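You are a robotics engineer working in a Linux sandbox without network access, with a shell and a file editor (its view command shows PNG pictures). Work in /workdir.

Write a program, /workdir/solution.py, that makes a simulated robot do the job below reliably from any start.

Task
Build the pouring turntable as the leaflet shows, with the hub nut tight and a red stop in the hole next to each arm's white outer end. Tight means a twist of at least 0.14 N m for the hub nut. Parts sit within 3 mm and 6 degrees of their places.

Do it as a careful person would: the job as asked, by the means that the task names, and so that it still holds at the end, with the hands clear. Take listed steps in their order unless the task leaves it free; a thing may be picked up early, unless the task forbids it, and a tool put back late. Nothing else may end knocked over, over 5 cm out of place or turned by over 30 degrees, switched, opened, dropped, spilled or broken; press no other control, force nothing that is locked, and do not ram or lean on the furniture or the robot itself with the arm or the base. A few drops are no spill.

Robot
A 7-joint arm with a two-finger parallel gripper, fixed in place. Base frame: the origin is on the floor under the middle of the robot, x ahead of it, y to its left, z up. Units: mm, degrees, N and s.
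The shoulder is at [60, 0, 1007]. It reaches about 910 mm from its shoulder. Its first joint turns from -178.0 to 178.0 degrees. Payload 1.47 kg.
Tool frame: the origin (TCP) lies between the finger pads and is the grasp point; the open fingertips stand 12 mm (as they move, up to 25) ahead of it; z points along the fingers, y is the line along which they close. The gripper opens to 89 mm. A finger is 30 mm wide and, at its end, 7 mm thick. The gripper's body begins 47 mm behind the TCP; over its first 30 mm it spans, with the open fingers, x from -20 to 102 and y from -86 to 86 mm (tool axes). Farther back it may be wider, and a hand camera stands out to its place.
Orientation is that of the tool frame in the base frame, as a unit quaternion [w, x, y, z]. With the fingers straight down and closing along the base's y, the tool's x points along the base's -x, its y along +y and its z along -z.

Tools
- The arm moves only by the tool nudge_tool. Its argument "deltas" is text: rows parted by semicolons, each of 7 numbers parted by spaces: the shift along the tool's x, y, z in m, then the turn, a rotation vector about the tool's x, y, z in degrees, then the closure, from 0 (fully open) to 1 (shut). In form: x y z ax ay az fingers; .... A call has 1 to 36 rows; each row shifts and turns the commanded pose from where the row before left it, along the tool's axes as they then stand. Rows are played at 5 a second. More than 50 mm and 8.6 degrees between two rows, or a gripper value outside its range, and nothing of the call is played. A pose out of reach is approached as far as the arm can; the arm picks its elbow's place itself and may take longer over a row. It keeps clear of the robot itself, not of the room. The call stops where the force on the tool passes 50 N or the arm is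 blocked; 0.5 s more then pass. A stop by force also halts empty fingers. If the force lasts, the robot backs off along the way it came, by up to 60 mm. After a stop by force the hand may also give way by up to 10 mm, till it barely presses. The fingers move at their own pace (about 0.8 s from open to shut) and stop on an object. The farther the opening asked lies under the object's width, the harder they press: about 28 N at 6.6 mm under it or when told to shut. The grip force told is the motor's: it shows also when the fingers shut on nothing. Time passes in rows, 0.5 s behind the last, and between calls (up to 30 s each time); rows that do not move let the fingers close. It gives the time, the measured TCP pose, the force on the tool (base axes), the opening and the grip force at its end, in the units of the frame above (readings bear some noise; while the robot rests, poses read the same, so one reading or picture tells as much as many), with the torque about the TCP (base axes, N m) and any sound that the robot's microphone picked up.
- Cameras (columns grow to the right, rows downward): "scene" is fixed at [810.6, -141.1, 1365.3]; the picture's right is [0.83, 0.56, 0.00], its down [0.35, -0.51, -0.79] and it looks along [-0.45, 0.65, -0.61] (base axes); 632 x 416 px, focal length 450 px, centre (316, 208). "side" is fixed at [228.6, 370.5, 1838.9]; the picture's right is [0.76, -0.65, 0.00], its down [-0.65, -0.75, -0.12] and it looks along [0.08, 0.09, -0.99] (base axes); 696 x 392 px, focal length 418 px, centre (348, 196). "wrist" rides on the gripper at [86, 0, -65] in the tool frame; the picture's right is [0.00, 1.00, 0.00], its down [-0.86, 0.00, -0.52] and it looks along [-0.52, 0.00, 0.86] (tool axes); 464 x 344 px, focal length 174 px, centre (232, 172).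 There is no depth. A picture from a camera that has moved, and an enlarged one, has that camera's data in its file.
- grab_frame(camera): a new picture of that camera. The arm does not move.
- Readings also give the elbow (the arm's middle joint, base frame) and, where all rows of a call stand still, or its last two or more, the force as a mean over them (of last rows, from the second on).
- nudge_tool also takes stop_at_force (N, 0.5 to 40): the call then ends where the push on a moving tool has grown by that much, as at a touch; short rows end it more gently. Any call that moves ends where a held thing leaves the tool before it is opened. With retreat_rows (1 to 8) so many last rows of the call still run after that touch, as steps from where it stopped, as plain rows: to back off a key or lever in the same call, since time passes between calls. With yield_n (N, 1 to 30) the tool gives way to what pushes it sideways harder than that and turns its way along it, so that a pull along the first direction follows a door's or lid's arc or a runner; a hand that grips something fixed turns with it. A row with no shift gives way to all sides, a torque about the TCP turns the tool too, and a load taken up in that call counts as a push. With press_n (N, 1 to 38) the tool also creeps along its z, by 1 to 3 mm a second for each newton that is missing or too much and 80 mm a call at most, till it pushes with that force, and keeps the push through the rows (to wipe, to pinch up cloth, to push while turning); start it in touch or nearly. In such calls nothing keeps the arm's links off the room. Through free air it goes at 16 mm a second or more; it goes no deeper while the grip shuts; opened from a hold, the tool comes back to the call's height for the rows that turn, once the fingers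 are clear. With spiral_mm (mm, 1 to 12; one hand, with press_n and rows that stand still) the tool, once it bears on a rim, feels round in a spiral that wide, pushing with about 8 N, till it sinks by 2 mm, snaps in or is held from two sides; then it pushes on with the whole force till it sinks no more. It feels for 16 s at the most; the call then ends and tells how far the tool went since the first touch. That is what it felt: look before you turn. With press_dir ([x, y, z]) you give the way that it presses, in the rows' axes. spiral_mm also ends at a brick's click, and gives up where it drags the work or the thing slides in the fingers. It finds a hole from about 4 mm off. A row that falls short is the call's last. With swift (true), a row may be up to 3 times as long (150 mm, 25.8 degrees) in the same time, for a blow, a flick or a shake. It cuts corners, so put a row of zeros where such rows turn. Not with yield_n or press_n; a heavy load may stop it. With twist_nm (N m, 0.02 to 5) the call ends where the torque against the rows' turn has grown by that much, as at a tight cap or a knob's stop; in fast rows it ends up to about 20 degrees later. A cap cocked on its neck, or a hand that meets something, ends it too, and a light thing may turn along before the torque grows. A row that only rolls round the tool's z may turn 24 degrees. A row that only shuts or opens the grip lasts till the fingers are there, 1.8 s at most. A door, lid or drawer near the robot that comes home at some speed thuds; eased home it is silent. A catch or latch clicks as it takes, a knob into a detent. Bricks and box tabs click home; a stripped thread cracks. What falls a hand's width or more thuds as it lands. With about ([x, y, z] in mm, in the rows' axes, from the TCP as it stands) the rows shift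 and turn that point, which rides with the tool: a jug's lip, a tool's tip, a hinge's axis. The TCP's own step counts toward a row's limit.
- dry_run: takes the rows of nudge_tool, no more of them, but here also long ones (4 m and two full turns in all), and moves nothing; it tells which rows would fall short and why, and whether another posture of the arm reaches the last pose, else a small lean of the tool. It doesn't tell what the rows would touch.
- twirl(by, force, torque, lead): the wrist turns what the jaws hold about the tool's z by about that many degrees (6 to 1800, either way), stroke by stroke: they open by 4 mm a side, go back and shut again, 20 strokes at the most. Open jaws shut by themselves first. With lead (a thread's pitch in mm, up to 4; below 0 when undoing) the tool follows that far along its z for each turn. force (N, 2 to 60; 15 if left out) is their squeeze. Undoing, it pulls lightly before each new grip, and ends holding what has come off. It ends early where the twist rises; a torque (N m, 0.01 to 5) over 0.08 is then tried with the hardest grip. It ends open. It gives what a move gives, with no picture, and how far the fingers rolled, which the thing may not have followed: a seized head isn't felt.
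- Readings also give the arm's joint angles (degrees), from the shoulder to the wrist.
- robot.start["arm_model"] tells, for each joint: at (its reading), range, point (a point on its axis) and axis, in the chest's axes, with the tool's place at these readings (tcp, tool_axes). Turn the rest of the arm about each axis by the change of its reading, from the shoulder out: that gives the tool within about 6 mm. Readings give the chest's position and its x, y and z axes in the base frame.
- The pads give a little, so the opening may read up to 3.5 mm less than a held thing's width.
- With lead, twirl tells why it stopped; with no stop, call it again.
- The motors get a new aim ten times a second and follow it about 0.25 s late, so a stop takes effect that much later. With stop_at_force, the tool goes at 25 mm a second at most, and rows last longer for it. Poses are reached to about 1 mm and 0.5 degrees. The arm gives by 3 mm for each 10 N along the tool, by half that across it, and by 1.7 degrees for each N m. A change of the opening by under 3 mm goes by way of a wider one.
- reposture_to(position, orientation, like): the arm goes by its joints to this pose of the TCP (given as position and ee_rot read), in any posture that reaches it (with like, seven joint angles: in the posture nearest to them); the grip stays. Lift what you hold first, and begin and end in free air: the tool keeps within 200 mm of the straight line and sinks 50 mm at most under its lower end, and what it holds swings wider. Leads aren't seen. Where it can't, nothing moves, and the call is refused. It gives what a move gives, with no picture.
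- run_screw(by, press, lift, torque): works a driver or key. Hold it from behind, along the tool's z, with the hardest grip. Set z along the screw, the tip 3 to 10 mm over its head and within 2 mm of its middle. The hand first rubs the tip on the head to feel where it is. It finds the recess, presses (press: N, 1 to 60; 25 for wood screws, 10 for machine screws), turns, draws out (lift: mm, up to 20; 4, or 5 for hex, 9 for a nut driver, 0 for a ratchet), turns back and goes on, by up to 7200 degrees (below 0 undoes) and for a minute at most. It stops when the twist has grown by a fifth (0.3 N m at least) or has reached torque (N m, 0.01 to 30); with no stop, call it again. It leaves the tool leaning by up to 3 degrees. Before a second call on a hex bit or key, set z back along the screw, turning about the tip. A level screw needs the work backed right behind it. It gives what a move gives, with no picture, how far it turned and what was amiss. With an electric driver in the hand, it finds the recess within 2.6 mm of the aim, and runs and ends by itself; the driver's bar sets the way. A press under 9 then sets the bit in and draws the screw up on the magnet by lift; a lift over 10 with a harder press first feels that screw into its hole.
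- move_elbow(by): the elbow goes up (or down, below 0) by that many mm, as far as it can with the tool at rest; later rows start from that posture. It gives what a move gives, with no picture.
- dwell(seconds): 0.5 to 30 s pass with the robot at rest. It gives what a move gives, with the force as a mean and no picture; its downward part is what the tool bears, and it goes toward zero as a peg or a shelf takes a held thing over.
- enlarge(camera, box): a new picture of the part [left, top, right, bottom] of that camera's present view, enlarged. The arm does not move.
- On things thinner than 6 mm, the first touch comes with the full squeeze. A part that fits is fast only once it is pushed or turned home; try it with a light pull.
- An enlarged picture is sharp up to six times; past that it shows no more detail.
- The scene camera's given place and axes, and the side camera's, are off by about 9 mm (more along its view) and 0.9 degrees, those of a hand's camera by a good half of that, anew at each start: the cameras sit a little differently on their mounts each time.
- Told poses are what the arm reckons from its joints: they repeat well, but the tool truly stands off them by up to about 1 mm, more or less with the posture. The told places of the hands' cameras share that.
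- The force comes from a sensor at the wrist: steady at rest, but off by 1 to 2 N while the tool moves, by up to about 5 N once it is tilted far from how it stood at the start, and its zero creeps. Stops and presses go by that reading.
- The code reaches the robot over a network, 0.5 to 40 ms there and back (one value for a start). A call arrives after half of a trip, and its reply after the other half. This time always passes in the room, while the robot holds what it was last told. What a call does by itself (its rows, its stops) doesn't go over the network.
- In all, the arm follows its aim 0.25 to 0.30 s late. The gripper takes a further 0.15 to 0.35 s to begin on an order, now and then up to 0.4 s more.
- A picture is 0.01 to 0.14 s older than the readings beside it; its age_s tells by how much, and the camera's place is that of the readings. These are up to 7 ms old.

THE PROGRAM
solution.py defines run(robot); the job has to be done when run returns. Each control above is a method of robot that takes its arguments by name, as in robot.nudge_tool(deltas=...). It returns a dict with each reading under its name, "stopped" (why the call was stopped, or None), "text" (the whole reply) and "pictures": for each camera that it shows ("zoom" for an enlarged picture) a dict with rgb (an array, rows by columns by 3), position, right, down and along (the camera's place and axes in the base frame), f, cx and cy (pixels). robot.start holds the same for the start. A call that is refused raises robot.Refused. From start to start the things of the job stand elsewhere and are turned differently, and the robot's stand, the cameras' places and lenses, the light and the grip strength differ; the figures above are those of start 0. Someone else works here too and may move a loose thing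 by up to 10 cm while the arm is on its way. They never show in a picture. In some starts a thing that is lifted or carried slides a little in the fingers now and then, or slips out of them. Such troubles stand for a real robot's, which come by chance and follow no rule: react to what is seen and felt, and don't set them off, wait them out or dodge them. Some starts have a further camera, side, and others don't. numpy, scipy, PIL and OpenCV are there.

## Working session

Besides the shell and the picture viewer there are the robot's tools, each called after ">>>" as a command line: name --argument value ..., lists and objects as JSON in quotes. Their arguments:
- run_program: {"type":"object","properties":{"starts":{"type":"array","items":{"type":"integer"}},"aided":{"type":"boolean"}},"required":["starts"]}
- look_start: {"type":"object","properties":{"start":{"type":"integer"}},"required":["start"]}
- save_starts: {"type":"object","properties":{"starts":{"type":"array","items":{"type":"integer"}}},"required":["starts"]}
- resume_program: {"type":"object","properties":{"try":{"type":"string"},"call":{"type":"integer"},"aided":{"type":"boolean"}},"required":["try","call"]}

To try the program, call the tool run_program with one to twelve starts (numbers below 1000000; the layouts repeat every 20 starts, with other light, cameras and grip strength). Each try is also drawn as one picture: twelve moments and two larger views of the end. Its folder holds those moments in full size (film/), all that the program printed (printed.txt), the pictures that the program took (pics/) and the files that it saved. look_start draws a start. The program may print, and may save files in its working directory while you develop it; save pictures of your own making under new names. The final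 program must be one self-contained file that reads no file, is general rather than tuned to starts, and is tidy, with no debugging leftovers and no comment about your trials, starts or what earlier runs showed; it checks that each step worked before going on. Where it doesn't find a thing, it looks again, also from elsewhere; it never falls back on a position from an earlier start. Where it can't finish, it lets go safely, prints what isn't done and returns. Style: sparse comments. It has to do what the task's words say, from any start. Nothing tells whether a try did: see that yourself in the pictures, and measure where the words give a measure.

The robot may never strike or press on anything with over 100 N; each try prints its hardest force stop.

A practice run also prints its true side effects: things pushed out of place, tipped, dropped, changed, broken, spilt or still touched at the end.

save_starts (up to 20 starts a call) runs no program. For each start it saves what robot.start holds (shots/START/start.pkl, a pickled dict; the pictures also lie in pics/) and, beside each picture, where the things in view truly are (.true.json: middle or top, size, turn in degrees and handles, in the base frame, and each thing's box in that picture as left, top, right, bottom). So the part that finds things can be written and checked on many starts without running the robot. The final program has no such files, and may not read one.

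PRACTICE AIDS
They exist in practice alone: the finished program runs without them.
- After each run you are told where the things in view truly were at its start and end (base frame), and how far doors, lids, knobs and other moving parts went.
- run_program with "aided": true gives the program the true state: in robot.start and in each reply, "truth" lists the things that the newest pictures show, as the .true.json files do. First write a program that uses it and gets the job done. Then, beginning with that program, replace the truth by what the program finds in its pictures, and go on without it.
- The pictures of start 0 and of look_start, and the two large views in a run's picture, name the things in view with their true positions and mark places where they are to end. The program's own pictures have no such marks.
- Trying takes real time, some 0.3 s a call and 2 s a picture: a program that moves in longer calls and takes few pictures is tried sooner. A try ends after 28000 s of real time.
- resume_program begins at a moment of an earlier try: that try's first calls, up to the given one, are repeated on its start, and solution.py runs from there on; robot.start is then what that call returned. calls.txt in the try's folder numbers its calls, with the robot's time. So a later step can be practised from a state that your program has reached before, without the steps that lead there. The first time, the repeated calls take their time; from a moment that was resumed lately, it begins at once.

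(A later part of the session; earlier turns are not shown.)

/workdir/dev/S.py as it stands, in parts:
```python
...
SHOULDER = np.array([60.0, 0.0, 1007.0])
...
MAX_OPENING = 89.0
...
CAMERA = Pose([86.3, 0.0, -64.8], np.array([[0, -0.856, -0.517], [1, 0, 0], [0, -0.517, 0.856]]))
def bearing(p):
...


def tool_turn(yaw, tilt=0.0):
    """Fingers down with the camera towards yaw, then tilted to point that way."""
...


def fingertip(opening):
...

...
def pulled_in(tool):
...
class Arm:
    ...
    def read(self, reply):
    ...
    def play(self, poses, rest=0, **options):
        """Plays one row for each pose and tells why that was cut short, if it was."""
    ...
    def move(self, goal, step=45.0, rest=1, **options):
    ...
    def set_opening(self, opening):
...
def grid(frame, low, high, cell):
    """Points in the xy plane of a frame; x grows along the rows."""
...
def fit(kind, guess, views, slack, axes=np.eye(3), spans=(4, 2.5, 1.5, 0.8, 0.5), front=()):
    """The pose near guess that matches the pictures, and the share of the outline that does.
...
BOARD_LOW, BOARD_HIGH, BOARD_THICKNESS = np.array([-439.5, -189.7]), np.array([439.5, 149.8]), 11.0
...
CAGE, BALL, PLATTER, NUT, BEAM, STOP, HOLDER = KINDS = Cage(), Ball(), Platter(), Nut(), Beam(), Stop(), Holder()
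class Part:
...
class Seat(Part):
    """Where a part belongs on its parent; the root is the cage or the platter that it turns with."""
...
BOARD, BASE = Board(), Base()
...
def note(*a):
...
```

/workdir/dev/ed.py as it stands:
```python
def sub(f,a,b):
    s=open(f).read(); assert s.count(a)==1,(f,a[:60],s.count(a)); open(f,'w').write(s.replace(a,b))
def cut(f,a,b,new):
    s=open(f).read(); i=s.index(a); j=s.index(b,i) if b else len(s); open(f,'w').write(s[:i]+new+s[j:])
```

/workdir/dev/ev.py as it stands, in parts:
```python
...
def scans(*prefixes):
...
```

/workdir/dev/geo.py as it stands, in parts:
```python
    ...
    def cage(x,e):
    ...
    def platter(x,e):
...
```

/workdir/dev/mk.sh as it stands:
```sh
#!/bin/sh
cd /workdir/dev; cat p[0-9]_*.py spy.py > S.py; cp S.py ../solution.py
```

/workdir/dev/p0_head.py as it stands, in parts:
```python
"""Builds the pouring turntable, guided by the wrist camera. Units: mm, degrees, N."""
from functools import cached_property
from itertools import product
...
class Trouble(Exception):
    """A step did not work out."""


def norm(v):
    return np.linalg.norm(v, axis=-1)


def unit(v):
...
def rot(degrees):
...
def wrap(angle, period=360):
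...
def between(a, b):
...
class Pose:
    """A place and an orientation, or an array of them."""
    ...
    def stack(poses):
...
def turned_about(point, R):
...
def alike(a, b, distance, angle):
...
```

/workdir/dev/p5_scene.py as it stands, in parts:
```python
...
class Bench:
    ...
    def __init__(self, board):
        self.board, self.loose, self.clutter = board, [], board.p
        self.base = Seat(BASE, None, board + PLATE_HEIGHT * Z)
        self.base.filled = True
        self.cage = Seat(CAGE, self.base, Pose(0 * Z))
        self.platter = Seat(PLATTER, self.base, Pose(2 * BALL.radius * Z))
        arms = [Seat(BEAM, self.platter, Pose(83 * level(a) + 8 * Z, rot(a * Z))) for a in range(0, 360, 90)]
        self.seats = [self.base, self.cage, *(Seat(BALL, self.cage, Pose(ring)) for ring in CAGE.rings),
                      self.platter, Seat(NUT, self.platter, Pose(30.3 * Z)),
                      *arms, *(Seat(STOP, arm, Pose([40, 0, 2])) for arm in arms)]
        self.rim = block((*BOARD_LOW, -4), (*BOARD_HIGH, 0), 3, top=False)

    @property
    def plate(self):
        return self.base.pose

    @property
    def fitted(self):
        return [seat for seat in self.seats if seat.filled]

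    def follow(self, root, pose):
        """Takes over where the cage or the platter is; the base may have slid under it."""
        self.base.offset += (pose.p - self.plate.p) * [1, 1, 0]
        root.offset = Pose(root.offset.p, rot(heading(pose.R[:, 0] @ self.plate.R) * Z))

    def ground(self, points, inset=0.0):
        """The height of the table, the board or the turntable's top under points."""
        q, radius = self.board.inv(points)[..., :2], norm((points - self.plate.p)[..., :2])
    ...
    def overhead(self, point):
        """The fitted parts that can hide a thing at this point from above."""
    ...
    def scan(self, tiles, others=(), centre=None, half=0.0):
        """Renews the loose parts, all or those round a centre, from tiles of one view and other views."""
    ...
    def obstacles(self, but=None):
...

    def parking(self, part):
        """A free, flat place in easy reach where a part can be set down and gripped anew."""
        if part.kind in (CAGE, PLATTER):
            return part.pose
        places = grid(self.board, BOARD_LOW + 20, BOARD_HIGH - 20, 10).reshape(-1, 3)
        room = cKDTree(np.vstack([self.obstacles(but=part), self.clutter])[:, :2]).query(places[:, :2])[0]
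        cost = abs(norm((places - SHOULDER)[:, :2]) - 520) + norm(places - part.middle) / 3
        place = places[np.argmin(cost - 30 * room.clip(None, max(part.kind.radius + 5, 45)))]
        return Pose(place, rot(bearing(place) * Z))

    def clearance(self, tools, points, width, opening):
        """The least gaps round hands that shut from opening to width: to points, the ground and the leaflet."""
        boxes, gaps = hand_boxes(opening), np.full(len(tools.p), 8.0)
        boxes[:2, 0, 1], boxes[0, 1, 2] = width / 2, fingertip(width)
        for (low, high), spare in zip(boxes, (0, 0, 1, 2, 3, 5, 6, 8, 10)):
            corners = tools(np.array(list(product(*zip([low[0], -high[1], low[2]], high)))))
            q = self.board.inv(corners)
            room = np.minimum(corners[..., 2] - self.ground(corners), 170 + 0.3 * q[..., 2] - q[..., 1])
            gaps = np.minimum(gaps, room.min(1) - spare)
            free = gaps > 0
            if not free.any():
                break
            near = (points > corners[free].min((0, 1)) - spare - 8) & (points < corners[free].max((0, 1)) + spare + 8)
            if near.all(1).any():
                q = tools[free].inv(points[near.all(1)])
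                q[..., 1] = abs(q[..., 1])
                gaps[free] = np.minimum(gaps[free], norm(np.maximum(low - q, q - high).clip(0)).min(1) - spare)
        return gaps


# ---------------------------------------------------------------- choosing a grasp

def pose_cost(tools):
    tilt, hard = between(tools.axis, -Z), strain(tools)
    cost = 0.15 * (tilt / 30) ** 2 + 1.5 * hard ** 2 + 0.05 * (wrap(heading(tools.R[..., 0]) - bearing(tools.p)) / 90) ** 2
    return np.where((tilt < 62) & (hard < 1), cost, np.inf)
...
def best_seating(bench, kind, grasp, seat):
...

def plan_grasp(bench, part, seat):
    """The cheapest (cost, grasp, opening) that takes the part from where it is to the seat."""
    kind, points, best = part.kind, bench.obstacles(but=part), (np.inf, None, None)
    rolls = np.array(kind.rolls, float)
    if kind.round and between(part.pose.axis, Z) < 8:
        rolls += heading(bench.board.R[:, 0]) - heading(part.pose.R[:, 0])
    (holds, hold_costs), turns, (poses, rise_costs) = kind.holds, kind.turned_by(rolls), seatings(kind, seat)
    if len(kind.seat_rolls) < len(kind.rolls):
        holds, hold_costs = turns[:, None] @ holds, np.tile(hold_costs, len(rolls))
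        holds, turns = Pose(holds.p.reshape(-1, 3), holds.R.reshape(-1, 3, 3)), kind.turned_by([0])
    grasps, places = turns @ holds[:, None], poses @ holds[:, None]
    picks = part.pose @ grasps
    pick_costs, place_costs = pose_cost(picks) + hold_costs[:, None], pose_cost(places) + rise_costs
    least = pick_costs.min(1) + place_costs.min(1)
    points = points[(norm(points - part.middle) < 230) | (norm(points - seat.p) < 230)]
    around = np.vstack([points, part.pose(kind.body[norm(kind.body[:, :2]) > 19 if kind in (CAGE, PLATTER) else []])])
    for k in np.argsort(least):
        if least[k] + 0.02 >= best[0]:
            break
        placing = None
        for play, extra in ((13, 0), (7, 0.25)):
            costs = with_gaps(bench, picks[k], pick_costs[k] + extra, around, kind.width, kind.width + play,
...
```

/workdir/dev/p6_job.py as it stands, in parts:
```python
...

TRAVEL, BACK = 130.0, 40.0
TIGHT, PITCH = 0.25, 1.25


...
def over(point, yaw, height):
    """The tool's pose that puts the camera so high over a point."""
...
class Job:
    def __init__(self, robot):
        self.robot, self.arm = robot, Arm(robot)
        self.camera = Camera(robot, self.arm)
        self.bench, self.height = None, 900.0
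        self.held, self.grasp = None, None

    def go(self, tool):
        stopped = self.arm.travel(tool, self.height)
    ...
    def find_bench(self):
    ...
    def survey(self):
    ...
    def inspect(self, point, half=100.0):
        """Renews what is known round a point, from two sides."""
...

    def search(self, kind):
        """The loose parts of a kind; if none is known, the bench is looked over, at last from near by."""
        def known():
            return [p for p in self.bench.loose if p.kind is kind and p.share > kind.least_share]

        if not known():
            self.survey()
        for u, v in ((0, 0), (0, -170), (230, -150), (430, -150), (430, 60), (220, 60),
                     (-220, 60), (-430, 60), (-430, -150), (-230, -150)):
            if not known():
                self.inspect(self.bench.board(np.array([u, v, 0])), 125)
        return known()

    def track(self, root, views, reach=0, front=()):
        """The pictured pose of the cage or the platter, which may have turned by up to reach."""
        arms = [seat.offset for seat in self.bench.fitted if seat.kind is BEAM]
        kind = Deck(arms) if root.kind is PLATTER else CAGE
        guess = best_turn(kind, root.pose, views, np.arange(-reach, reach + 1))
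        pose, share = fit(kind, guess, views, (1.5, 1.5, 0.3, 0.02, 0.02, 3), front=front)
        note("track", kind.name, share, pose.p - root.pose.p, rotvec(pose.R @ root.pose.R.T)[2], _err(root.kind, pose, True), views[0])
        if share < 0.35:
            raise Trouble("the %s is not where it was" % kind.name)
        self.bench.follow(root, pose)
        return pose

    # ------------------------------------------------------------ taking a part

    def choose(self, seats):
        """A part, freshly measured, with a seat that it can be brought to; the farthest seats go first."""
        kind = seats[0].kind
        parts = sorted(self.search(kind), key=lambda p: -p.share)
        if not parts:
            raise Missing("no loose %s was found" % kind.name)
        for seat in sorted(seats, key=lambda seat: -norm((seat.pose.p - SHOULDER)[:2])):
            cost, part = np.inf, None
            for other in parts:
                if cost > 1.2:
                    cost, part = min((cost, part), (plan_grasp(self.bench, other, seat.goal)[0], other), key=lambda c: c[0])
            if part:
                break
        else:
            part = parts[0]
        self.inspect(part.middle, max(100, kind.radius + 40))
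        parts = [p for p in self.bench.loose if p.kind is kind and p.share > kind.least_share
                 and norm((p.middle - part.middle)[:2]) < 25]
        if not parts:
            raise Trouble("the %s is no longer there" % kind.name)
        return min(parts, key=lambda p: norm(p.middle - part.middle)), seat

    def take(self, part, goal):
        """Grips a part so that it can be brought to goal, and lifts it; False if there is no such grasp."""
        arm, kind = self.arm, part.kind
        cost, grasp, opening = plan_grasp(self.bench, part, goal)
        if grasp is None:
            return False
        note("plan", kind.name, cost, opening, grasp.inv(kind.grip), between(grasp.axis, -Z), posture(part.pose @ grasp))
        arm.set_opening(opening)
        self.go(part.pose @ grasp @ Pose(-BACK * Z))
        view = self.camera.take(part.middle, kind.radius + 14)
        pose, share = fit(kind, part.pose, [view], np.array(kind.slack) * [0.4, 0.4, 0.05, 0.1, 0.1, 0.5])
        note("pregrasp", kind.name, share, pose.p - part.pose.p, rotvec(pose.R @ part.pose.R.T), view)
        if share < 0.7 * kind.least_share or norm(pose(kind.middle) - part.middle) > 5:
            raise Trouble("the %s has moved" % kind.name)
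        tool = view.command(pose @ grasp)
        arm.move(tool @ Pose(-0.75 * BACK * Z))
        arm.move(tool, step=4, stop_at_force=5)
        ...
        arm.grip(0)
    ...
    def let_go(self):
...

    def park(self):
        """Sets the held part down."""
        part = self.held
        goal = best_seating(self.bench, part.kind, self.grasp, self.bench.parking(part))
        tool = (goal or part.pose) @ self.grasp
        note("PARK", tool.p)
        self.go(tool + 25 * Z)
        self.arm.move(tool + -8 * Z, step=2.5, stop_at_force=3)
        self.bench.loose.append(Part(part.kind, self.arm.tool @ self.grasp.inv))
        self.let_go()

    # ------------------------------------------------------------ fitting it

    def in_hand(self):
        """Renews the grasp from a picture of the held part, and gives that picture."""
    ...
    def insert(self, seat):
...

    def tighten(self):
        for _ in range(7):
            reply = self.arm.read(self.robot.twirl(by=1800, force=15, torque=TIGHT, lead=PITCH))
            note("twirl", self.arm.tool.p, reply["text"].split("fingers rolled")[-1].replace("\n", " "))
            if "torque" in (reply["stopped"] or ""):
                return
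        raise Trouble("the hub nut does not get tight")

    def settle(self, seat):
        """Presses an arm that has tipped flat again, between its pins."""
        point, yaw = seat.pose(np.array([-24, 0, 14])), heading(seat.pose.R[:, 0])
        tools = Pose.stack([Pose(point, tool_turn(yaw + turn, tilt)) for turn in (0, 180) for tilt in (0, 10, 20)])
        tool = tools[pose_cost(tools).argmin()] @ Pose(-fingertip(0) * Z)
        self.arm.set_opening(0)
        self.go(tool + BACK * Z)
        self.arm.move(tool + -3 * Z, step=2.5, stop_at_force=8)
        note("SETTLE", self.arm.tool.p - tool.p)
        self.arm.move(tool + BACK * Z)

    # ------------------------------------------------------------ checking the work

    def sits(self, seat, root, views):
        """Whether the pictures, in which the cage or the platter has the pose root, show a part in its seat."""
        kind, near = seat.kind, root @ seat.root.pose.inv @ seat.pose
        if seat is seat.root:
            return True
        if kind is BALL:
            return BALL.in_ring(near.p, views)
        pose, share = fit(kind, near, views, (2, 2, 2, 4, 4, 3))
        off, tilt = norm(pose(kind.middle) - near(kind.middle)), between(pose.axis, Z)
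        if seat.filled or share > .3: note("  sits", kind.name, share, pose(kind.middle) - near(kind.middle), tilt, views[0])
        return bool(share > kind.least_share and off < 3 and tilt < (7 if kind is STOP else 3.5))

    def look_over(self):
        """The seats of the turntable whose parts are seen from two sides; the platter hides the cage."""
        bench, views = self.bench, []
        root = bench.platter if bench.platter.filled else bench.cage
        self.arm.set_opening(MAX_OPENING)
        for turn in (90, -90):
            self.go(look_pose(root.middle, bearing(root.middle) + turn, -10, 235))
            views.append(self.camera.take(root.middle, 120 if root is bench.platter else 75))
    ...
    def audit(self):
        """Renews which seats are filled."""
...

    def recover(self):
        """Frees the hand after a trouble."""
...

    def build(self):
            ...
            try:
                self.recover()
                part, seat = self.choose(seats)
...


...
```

View /tmp/m.png

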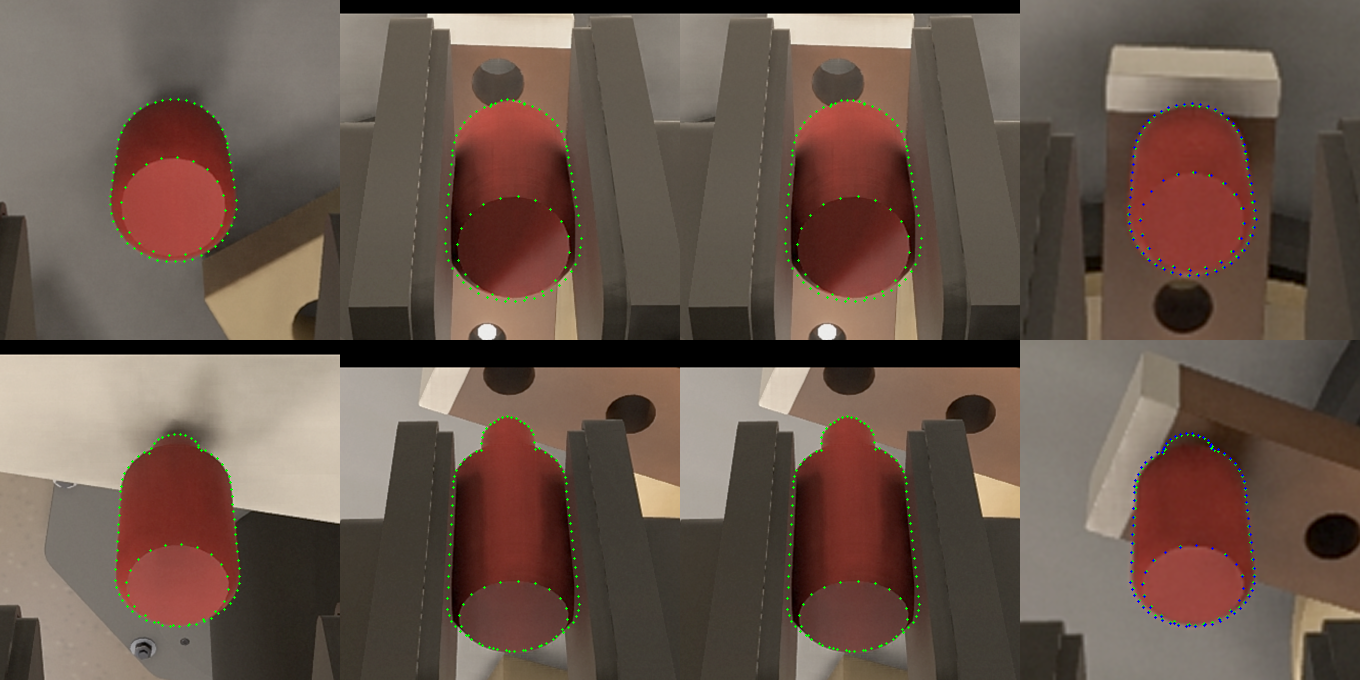

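```bash
cd /workdir/dev; cat > e1.py <<'E'
from ed import *
f='p5_scene.py'
sub(f,'''Seat(PLATTER, self.base, Pose(2 * BALL.radius * Z))''','''Seat(PLATTER, self.base, Pose(2 * BALL.radius * Z, rot(45 * Z)))''')
cut(f,'    def parking(self','    def clearance(self','''    def parkings(self, part):
        """Poses at a free, flat place in easy reach in which a part can be set down and gripped anew."""
        kind = part.kind
        places = grid(self.board, BOARD_LOW + 50, BOARD_HIGH - 50, 10).reshape(-1, 3)
        room = cKDTree(np.vstack([self.obstacles(but=part), self.clutter])[:, :2]).query(places[:, :2])[0]
        cost = abs(norm((places - SHOULDER)[:, :2]) - 540) + norm(places - part.middle) / 3
        place = places[np.argmin(cost - 30 * room.clip(None, max(kind.radius + 5, 55)))]
        aside = bearing(place) + np.copysign(90, wrap(bearing(place) - bearing(self.plate.p)))
        turns = [rot(aside * Z) @ rot(tilt * Y) if tilt else rot(bearing(place) * Z) for tilt in kind.rests]
        poses = [Pose(place - (R @ kind.middle) * [1, 1, 0] - (kind.body @ R[2]).min() * Z, R) for R in turns]
        return [part.pose] if kind.radius > room.max() else poses

''')
sub(f,'''def plan_grasp(bench, part, seat):
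    """The cheapest (cost, grasp, opening) that takes the part from where it is to the seat."""
''','''def unseen(bench, part, tools):
    """For each tool pose, whether the turntable would hide the part from the approaching camera."""
    cover = [seat.body for seat in bench.overhead(part.middle) if norm(part.middle - bench.plate.p) < 230]
    if not cover:
        return False
    sight = unit((tools @ Pose(-BACK * Z) @ CAMERA).p - part.middle)
    points = part.middle + np.arange(15, 90, 6)[:, None] * sight[..., None, :]
    return (cKDTree(np.vstack(cover)).query(points, distance_upper_bound=7)[0] < 7).any(-1)


def plan_grasp(bench, part, seat, axial=False):
    """The cheapest (cost, grasp, opening) that takes the part from where it is to the seat."""
''')
sub(f,'''    if len(kind.seat_rolls) < len(kind.rolls):
''','''    if axial:
        hold_costs = hold_costs + np.where((between(holds.axis, -Z) < 1) & (norm(holds.p[:, :2]) < 1), 0, np.inf)
    if len(kind.seat_rolls) < len(kind.rolls):
''')
sub(f,'''    least = pick_costs.min(1)''','''    pick_costs += np.where(unseen(bench, part, picks), np.inf, 0)
    least = pick_costs.min(1)''')
sub(f,'''# ---------------------------------------------------------------- choosing a grasp
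''','''# ---------------------------------------------------------------- choosing a grasp

BACK = 40.0

''')
f='p6_job.py'
sub(f,'''TRAVEL, BACK = 130.0, 40.0
TIGHT, PITCH = 0.25, 1.25
''','''TRAVEL = 130.0
TIGHT, PITCH, THREAD_TURN = 0.25, 1.25, 1500
''')
sub(f,'''        self.held, self.grasp = None, None
''','''        self.held, self.grasp = None, None
        self.unsure, self.failures = False, []
''')
cut(f,'    def search(self','    def track(self','''    def search(self, kind):
        """The loose parts of a kind; if none is known, the bench is looked over, at last from near by."""
        if not self.bench.known(kind):
            self.survey()
        if not self.bench.known(kind) and kind is STOP:
            self.turn_platter()
        for u, v in ((0, -130), (0, 60), (230, -150), (430, -150), (430, 60), (220, 60),
                     (-220, 60), (-430, 60), (-430, -150), (-230, -150)):
            if not self.bench.known(kind):
                self.inspect(self.bench.board(np.array([u, v, 0])), 125)
        return self.bench.known(kind)

''')
sub(f,'''        if share < 0.35:
            raise Trouble("the %s is not where it was" % kind.name)
        self.bench.follow(root, pose)
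        return pose
''','''        if share < 0.35:
            raise Shifted("the %s is not where it was" % kind.name)
        self.bench.follow(root, pose)
        return pose

    def find_again(self):
        """Finds the turntable after it has been shifted."""
        bench = self.bench
        top = bench.platter if bench.platter.filled else bench.base
        self.arm.set_opening(MAX_OPENING)
        self.go(over(top.pose.p, bearing(top.pose.p), 300))
        view = self.camera.take(top.pose.p, 210)
        guesses = (top.pose + [x, y, 0] for x, y in product(range(-105, 106, 15), repeat=2))
        pose, share = max((fit(top.kind, guess, [view], (10, 10, 0.1, 0.02, 0.02, 0.02), spans=(10, 5, 2))
                           for guess in guesses), key=lambda f: f[1])
        note("AGAIN", share, pose.p - top.pose.p, view)
        if share > 0.35:
            bench.base.offset += (pose.p - top.pose.p) * [1, 1, 0]
''')
cut(f,'    def choose(self','        note("plan"','''    def choose(self, seats):
        """A part, freshly measured, with a seat that it can be brought to; the farthest seats go first."""
        def failures(part):
            return sum(norm(part.middle - place) < 12 for place in self.failures)

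        kind = seats[0].kind
        parts = sorted(self.search(kind), key=lambda part: failures(part) - part.share)
        if not parts:
            raise Trouble("no loose %s was found" % kind.name)
        seats = sorted(seats, key=lambda seat: -norm((seat.pose.p - SHOULDER)[:2]))
        best = (np.inf, parts[0], seats[0])
        for seat in seats:
            for part in parts:
                if best[0] > 1.2 and failures(part) == failures(parts[0]):
                    best = min(best, (plan_grasp(self.bench, part, seat.goal)[0], part, seat), key=lambda b: b[0])
            if best[0] < np.inf:
                break
        _, part, seat = best
        self.inspect(part.middle, max(100, kind.radius + 40))
        parts = [p for p in self.bench.known(kind) if norm((p.middle - part.middle)[:2]) < 25]
        if not parts:
            raise Trouble("the %s is no longer there" % kind.name)
        return min(parts, key=lambda p: norm(p.middle - part.middle)), seat

    def take(self, part, goal, axial=False):
        """Grips a part so that it can be brought to goal, and lifts it; False if there is no such grasp."""
        arm, kind = self.arm, part.kind
        cost, grasp, opening = plan_grasp(self.bench, part, goal, axial)
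        if grasp is None:
            return False
''')
sub(f,'''        pose, share = fit(kind, part.pose, [view], np.array(kind.slack) * [0.4, 0.4, 0.05, 0.1, 0.1, 0.5])
''','''        slack = np.array(kind.slack) * [0.4, 0.4, 0.05, 0.1, 0.1, 0.5]
        pose, share = fit(kind, part.pose, [view], slack, front=self.bench.overhead(part.middle))
''')
sub(f,'''        if share < 0.7 * kind.least_share or norm''','''        if share < 0.42 or norm''')
cut(f,'    def park(self','    # ------------------------------------------------------------ fitting it','''    def park(self):
        """Sets the held part down, if need be where it lay."""
        part, bench = self.held, self.bench
        goals = (best_seating(bench, part.kind, self.grasp, pose) for pose in bench.parkings(part))
        tool = next(filter(None, goals), part.pose) @ self.grasp
        note("PARK", tool.p, between(tool.axis, -Z), between((tool @ self.grasp.inv).axis, Z))
        self.go(tool + 25 * Z)
        self.arm.move(tool + 8 * Z, step=8)
        self.arm.move(tool + -8 * Z, step=1.5, rest=0, stop_at_force=2.5)
        note("  down", self.arm.tool.p - tool.p, self.arm.force)
        bench.loose.append(Part(part.kind, self.arm.tool @ self.grasp.inv))
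        self.let_go()

''')
sub(f,'''        if share < 0.35:
            raise Trouble("the %s is not where it was" % kind.name)
        return pose
''','''        if share < 0.35:
            raise Shifted("the %s is not where it was" % kind.name)
        return pose
''')
cut(f,'    def tighten(self','    def settle(self','''    def tighten(self):
        """Runs the nut down till it is tight; one that binds early or never is taken off again."""
        rolled = 0
        for _ in range(6):
            reply = self.arm.read(self.robot.twirl(by=1800, force=15, torque=TIGHT, lead=PITCH))
            rolled += reply["fingers rolled"]
            note("twirl", self.arm.tool.p, reply["text"].split("fingers rolled")[-1].replace("\\n", " "))
            if "torque" in (reply["stopped"] or ""):
                if rolled > THREAD_TURN:
                    return
                break
        for _ in range(3):
            if not self.holds():
                reply = self.arm.read(self.robot.twirl(by=-1800, force=15, torque=2 * TIGHT, lead=-PITCH))
                note("UNDO", self.arm.tool.p, self.arm.opening, reply["text"].split("fingers rolled")[-1].replace("\\n", " "))
        raise Trouble("the hub nut does not run down tight")

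    def turn_platter(self):
        """Turns the platter by one of its arms, to uncover what stands beneath them."""
        arm, bench = self.arm, self.bench
        self.look_over()
        holds = Pose.stack([seat.pose @ Pose([-18, 0, 5], tool_turn(turn)) @ Pose(-fingertip(30) * Z)
                            for seat in bench.fitted if seat.kind is BEAM for turn in (0, 180)])
        spin = turned_about(bench.plate.p, rot(5 * Z))
        paths = [holds]
        for _ in range(8):
            paths.append(spin @ paths[-1])
        k = (pose_cost(paths[0]) + pose_cost(paths[-1])).argmin()
        arm.set_opening(31)
        self.go(holds[k] + BACK * Z)
        arm.move(holds[k], step=4, stop_at_force=5)
        if alike(arm.tool, holds[k], 3, 3):
            arm.play([path[k] for path in paths[1:]], rest=3, stop_at_force=10)
        note("TURNED", arm.tool.p - paths[-1][k].p, arm.force)
        arm.move(arm.tool + BACK * Z, step=10)
        self.audit()
        self.inspect(bench.board(-110 * Y), 125)

''')
sub(f,'''        off, tilt = norm(pose(kind.middle) - near(kind.middle)), between(pose.axis, Z)
''','''        off, tilt = pose(kind.middle) - near(kind.middle), between(pose.axis, Z)
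''')
sub(f,'''share > kind.least_share and off < 3 and''','''share > kind.least_share and max(norm(off[:2]), abs(off[2])) < 3 and''')
cut(f,'    def recover(self',None,'''    def recover(self, trouble):
        """Frees the hand after a trouble, and looks at what may have changed."""
        if self.holds():
            self.park()
        elif self.held:
            self.held = None
            self.survey()
        if isinstance(trouble, Shifted):
            self.find_again()
        if self.unsure and self.bench.cage.filled:
            self.audit()
        self.unsure = False

    def fit_one(self, seats):
        """Brings a part into one of the seats, or else to where it can be gripped better."""
        part, seat = self.choose(seats)
        kind = part.kind
        self.failures.append(part.middle)
        if (kind is not NUT or between(part.pose.axis, Z) < 8) and self.take(part, seat.goal, kind is NUT):
            self.unsure = True
            self.insert(seat)
            if kind not in (CAGE, PLATTER) and all(seat.filled for seat in seats):
                self.audit()
            self.unsure = False
        elif any(self.take(part, pose) for pose in self.bench.parkings(part)):
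            self.park()
        else:
            if kind is STOP and norm((part.middle - self.bench.plate.p)[:2]) < 220:
                self.turn_platter()
            raise Trouble("there is no grasp on the %s" % kind.name)

    def build(self):
        """Fills the seats in the leaflet's order, as long as there is progress."""
        self.find_bench()
        self.survey()
        trouble, most, tries = None, 0, 0
        while self.bench.free:
            if len(self.bench.fitted) > most:
                most, tries = len(self.bench.fitted), 0
            tries += 1
            if tries > 14:
                raise trouble or Trouble("there is no progress")
            try:
                if trouble:
                    self.recover(trouble)
                    trouble = None
                else:
                    self.fit_one([seat for seat in self.bench.free if seat.kind is self.bench.free[0].kind])
            except (Trouble, self.robot.Refused) as error:
                note("TROUBLE", error)
                trouble = error

    def give_up(self, trouble):
        missing = [seat.kind.name for seat in self.bench.free] if self.bench else ["everything"]
        print("Not done: %s. Still to be fitted: %s." % (trouble, ", ".join(missing)))
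        with suppress(Trouble, self.robot.Refused):
            if self.holds():
                self.park()
            self.arm.move(pulled_in(self.arm.tool + max(0, self.height - self.arm.tool.p[2]) * Z))


def run(robot):
    job = Job(robot)
    try:
        job.build()
    except (Trouble, robot.Refused) as trouble:
        job.give_up(trouble)
''')
f='p5_scene.py'
sub(f,'''    def follow(self''','''    @property
    def free(self):
        return [seat for seat in self.seats if not seat.filled]

    def known(self, kind):
        return [part for part in self.loose if part.kind is kind and part.share > kind.least_share]

    def follow(self''')
f='p0_head.py'
sub(f,'''    """A step did not work out."""
''','''    """A step did not work out."""


class Shifted(Trouble):
    """The turntable is not where it was."""
''')
sub(f,'from functools','from contextlib import suppress\nfrom functools')
E
python3 e1.py && ./mk.sh && python3 -c "import S" && cat > t12.py <<'E'
from ev import *
import time
done=set()
for r in scans('01'):
    b=r.bench
    if r.run in done or r.others: continue
    done.add(r.run); b.scan(r.tiles); line=[]
    for yaw in (0,45):
        b.platter.offset=Pose(19*Z,rot(yaw*Z)); row=[]
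        for s in b.seats: s.filled=s.kind in (BASE,CAGE,BALL)
        row.append(plan_grasp(b,b.known(PLATTER)[0],b.platter.goal)[0])
        for kind in (BEAM,STOP):
            for s in b.seats: s.filled=s.kind in (BASE,CAGE,BALL,PLATTER,NUT) or (kind is STOP and s.kind is BEAM)
            keep=b.loose; b.loose=[p for p in keep if p.kind in (STOP,HOLDER,kind)]
            C=np.array([[plan_grasp(b,p,s.goal)[0] for s in b.seats if s.kind is kind] for p in b.known(kind)])
            row+=[C.min(0),C.min(1)]; b.loose=keep
        print(r.run,yaw,'r=%.0f'%norm((b.plate.p-SHOULDER)[:2]),*[np.round(x,1) for x in row],flush=True)
E
python3 t12.py
```

```text
012_start1 0 r=629 0.6 [0.8 0.7 0.8 0.7] [0.7 0.7 0.7 0.7] [0.1 0.4 0.1 0.1] [0.4 0.2 0.1 0.2]
012_start1 45 r=629 0.6 [0.7 0.7 0.8 0.8] [0.7 0.7 0.8 0.7] [0.3 0.3 0.1 0.1] [0.4 0.2 0.1 0.2]
012_start16 0 r=551 0.3 [0.8 0.7 0.8 0.9] [0.7 0.8 0.8] [0.2 0.2 0.2 0.2] [0.2 0.4 0.2 0.2]
012_start16 45 r=551 0.3 [0.8 0.8 0.8 0.9] [0.8 0.8 0.8] [0.2 0.2 0.2 0.2] [0.5 0.4 0.2 0.2]
012_start2 0 r=551 0.4 [0.8 0.7 0.8 0.8] [0.8 0.8 0.8 0.7] [0.1 0.2 0.1 0.1] [0.1 0.3 0.2 0.2]
012_start2 45 r=551 0.4 [0.8 0.7 0.8 0.8] [0.8 0.8 0.8 0.7] [0.2 0.2 0.2 0.2] [0.2 0.3 0.2 0.2]
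012_start8 0 r=681 0.6 [0.8 1.1 0.8 1.1] [0.8 0.8 0.8 1.1] [0.1 0.6 0.2 0.1] [0.2 0.1 0.5 0.2]
012_start8 45 r=681 0.6 [1.1 1.1 0.9 1. ] [0.9 0.9 0.9 1.1] [0.5 0.5 0.2 0.2] [0.4 0.2 0.5 0.2]
013_start0 0 r=648 0.6 [0.8 1.  0.8 0.7] [0.8 0.7 1.  0.8] [0.2 0.4 0.2 0.2] [0.3 0.2 0.7 inf]
013_start0 45 r=648 0.6 [0.8 0.8 0.8 0.8] [0.8 0.8 1.  0.8] [0.3 0.4 0.2 0.2] [0.2 0.2 0.5 inf]
013_start10 0 r=589 0.6 [0.8 0.7 0.8 1. ] [0.7 0.7 1.  0.7] [0.1 0.3 0.1 0.1] [inf 0.2 0.4 0.1]
013_start10 45 r=589 0.6 [0.8 0.7 0.8 1. ] [0.8 0.7 1.  0.7] [0.2 0.2 0.2 0.2] [0.4 0.2 0.4 0.2]
013_start3 0 r=638 0.4 [0.8 0.8 0.8 0.8] [0.8 0.8 0.8 0.8] [0.1 0.4 0.1 0.1] [0.3 0.1 0.3 0.7]
013_start3 45 r=638 0.4 [0.8 0.7 0.8 0.8] [0.8 0.7 0.7 0.8] [0.3 0.4 0.1 0.1] [0.2 0.1 0.3 0.4]
013_start4 0 r=588 0.4 [0.8 0.7 0.8 0.7] [0.7 0.7 0.7 0.8] [0.2 0.4 0.2 0.2] [0.4 0.2 0.2 0.2]
013_start4 45 r=588 0.4 [0.8 0.7 0.8 0.7] [0.7 0.7 0.8 0.8] [0.2 0.2 0.2 0.2] [0.3 0.2 0.2 0.2]
013_start5 0 r=661 1.2 [0.8 1.  0.8 0.8] [0.8 0.8 0.8 1.6] [0.1 0.5 0.3 0.1] [0.1 0.2 1.5 0.2]
013_start5 45 r=661 1.2 [0.8 1.  0.8 0.8] [0.8 0.8 0.8 1.6] [0.3 0.5 0.2 0.2] [0.4 0.2 0.2 0.2]
013_start6 0 r=680 0.6 [0.8 1.1 0.8 1.2] [0.8 0.8 0.8 0.8] [0.1 0.6 0.2 0.1] [0.4 0.5 0.2 0.1]
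013_start6 45 r=680 0.6 [1.1 1.1 0.9 1. ] [0.9 0.9 0.9 0.9] [0.4 0.5 0.1 0.1] [0.4 0.5 0.2 0.1]
013_start7 0 r=580 0.4 [0.8 0.7 0.8 1.2] [0.7 inf 0.7 0.7] [0.2 0.3 0.2 0.2] [0.2 0.2 0.6 0.7]
013_start7 45 r=580 0.4 [0.8 0.7 0.8 1. ] [0.7 inf 0.7 0.7] [0.2 0.2 0.2 0.2] [0.2 0.4 0.2 0.5]
013_start9 0 r=530 0.1 [0.8 0.7 0.8 0.7] [0.7 0.7 0.8 0.7] [0.2 0.2 0.2 0.2] [0.4 0.2 0.4 inf]
013_start9 45 r=530 0.1 [0.8 0.7 0.8 0.8] [0.8 0.8 0.8 0.7] [0.1 0.1 0.1 0.1] [0.3 0.4 0.1 inf]
```

```bash
cd /workdir/dev; cat > e1.py <<'E'
from ed import *
f='p0_head.py'
sub(f,'''

class Shifted(Trouble):
    """The turntable is not where it was."""
''','')
f='p6_job.py'
s=open(f).read().replace('raise Shifted','raise Trouble'); open(f,'w').write(s)
sub(f,'''        """Finds the turntable after it has been shifted."""''','''        """Finds the turntable, in case it has been shifted."""''')
sub(f,'''        if share > 0.35:
            bench.base''','''        if share > 0.5 and norm(pose.p - top.pose.p) > 3:
            bench.base''')
sub(f,'''    def recover(self, trouble):''','''    def recover(self):''')
sub(f,'''        if isinstance(trouble, Shifted):
            self.find_again()
        if self.unsure and self.bench.cage.filled:
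            self.audit()
        self.unsure = False
''','''        if self.unsure:
            self.unsure = False
            self.find_again()
            if self.bench.cage.filled:
                self.audit()
''')
sub(f,'self.recover(trouble)','self.recover()')
sub(f,'while self.bench.free:','while trouble or self.bench.free:')
sub(f,'''        arm, bench = self.arm, self.bench
        self.look_over()
''','''        arm, bench, self.unsure = self.arm, self.bench, True
        self.look_over()
''')
E
python3 e1.py && ./mk.sh && python3 -c "import S"
```

```text
(no output)
```

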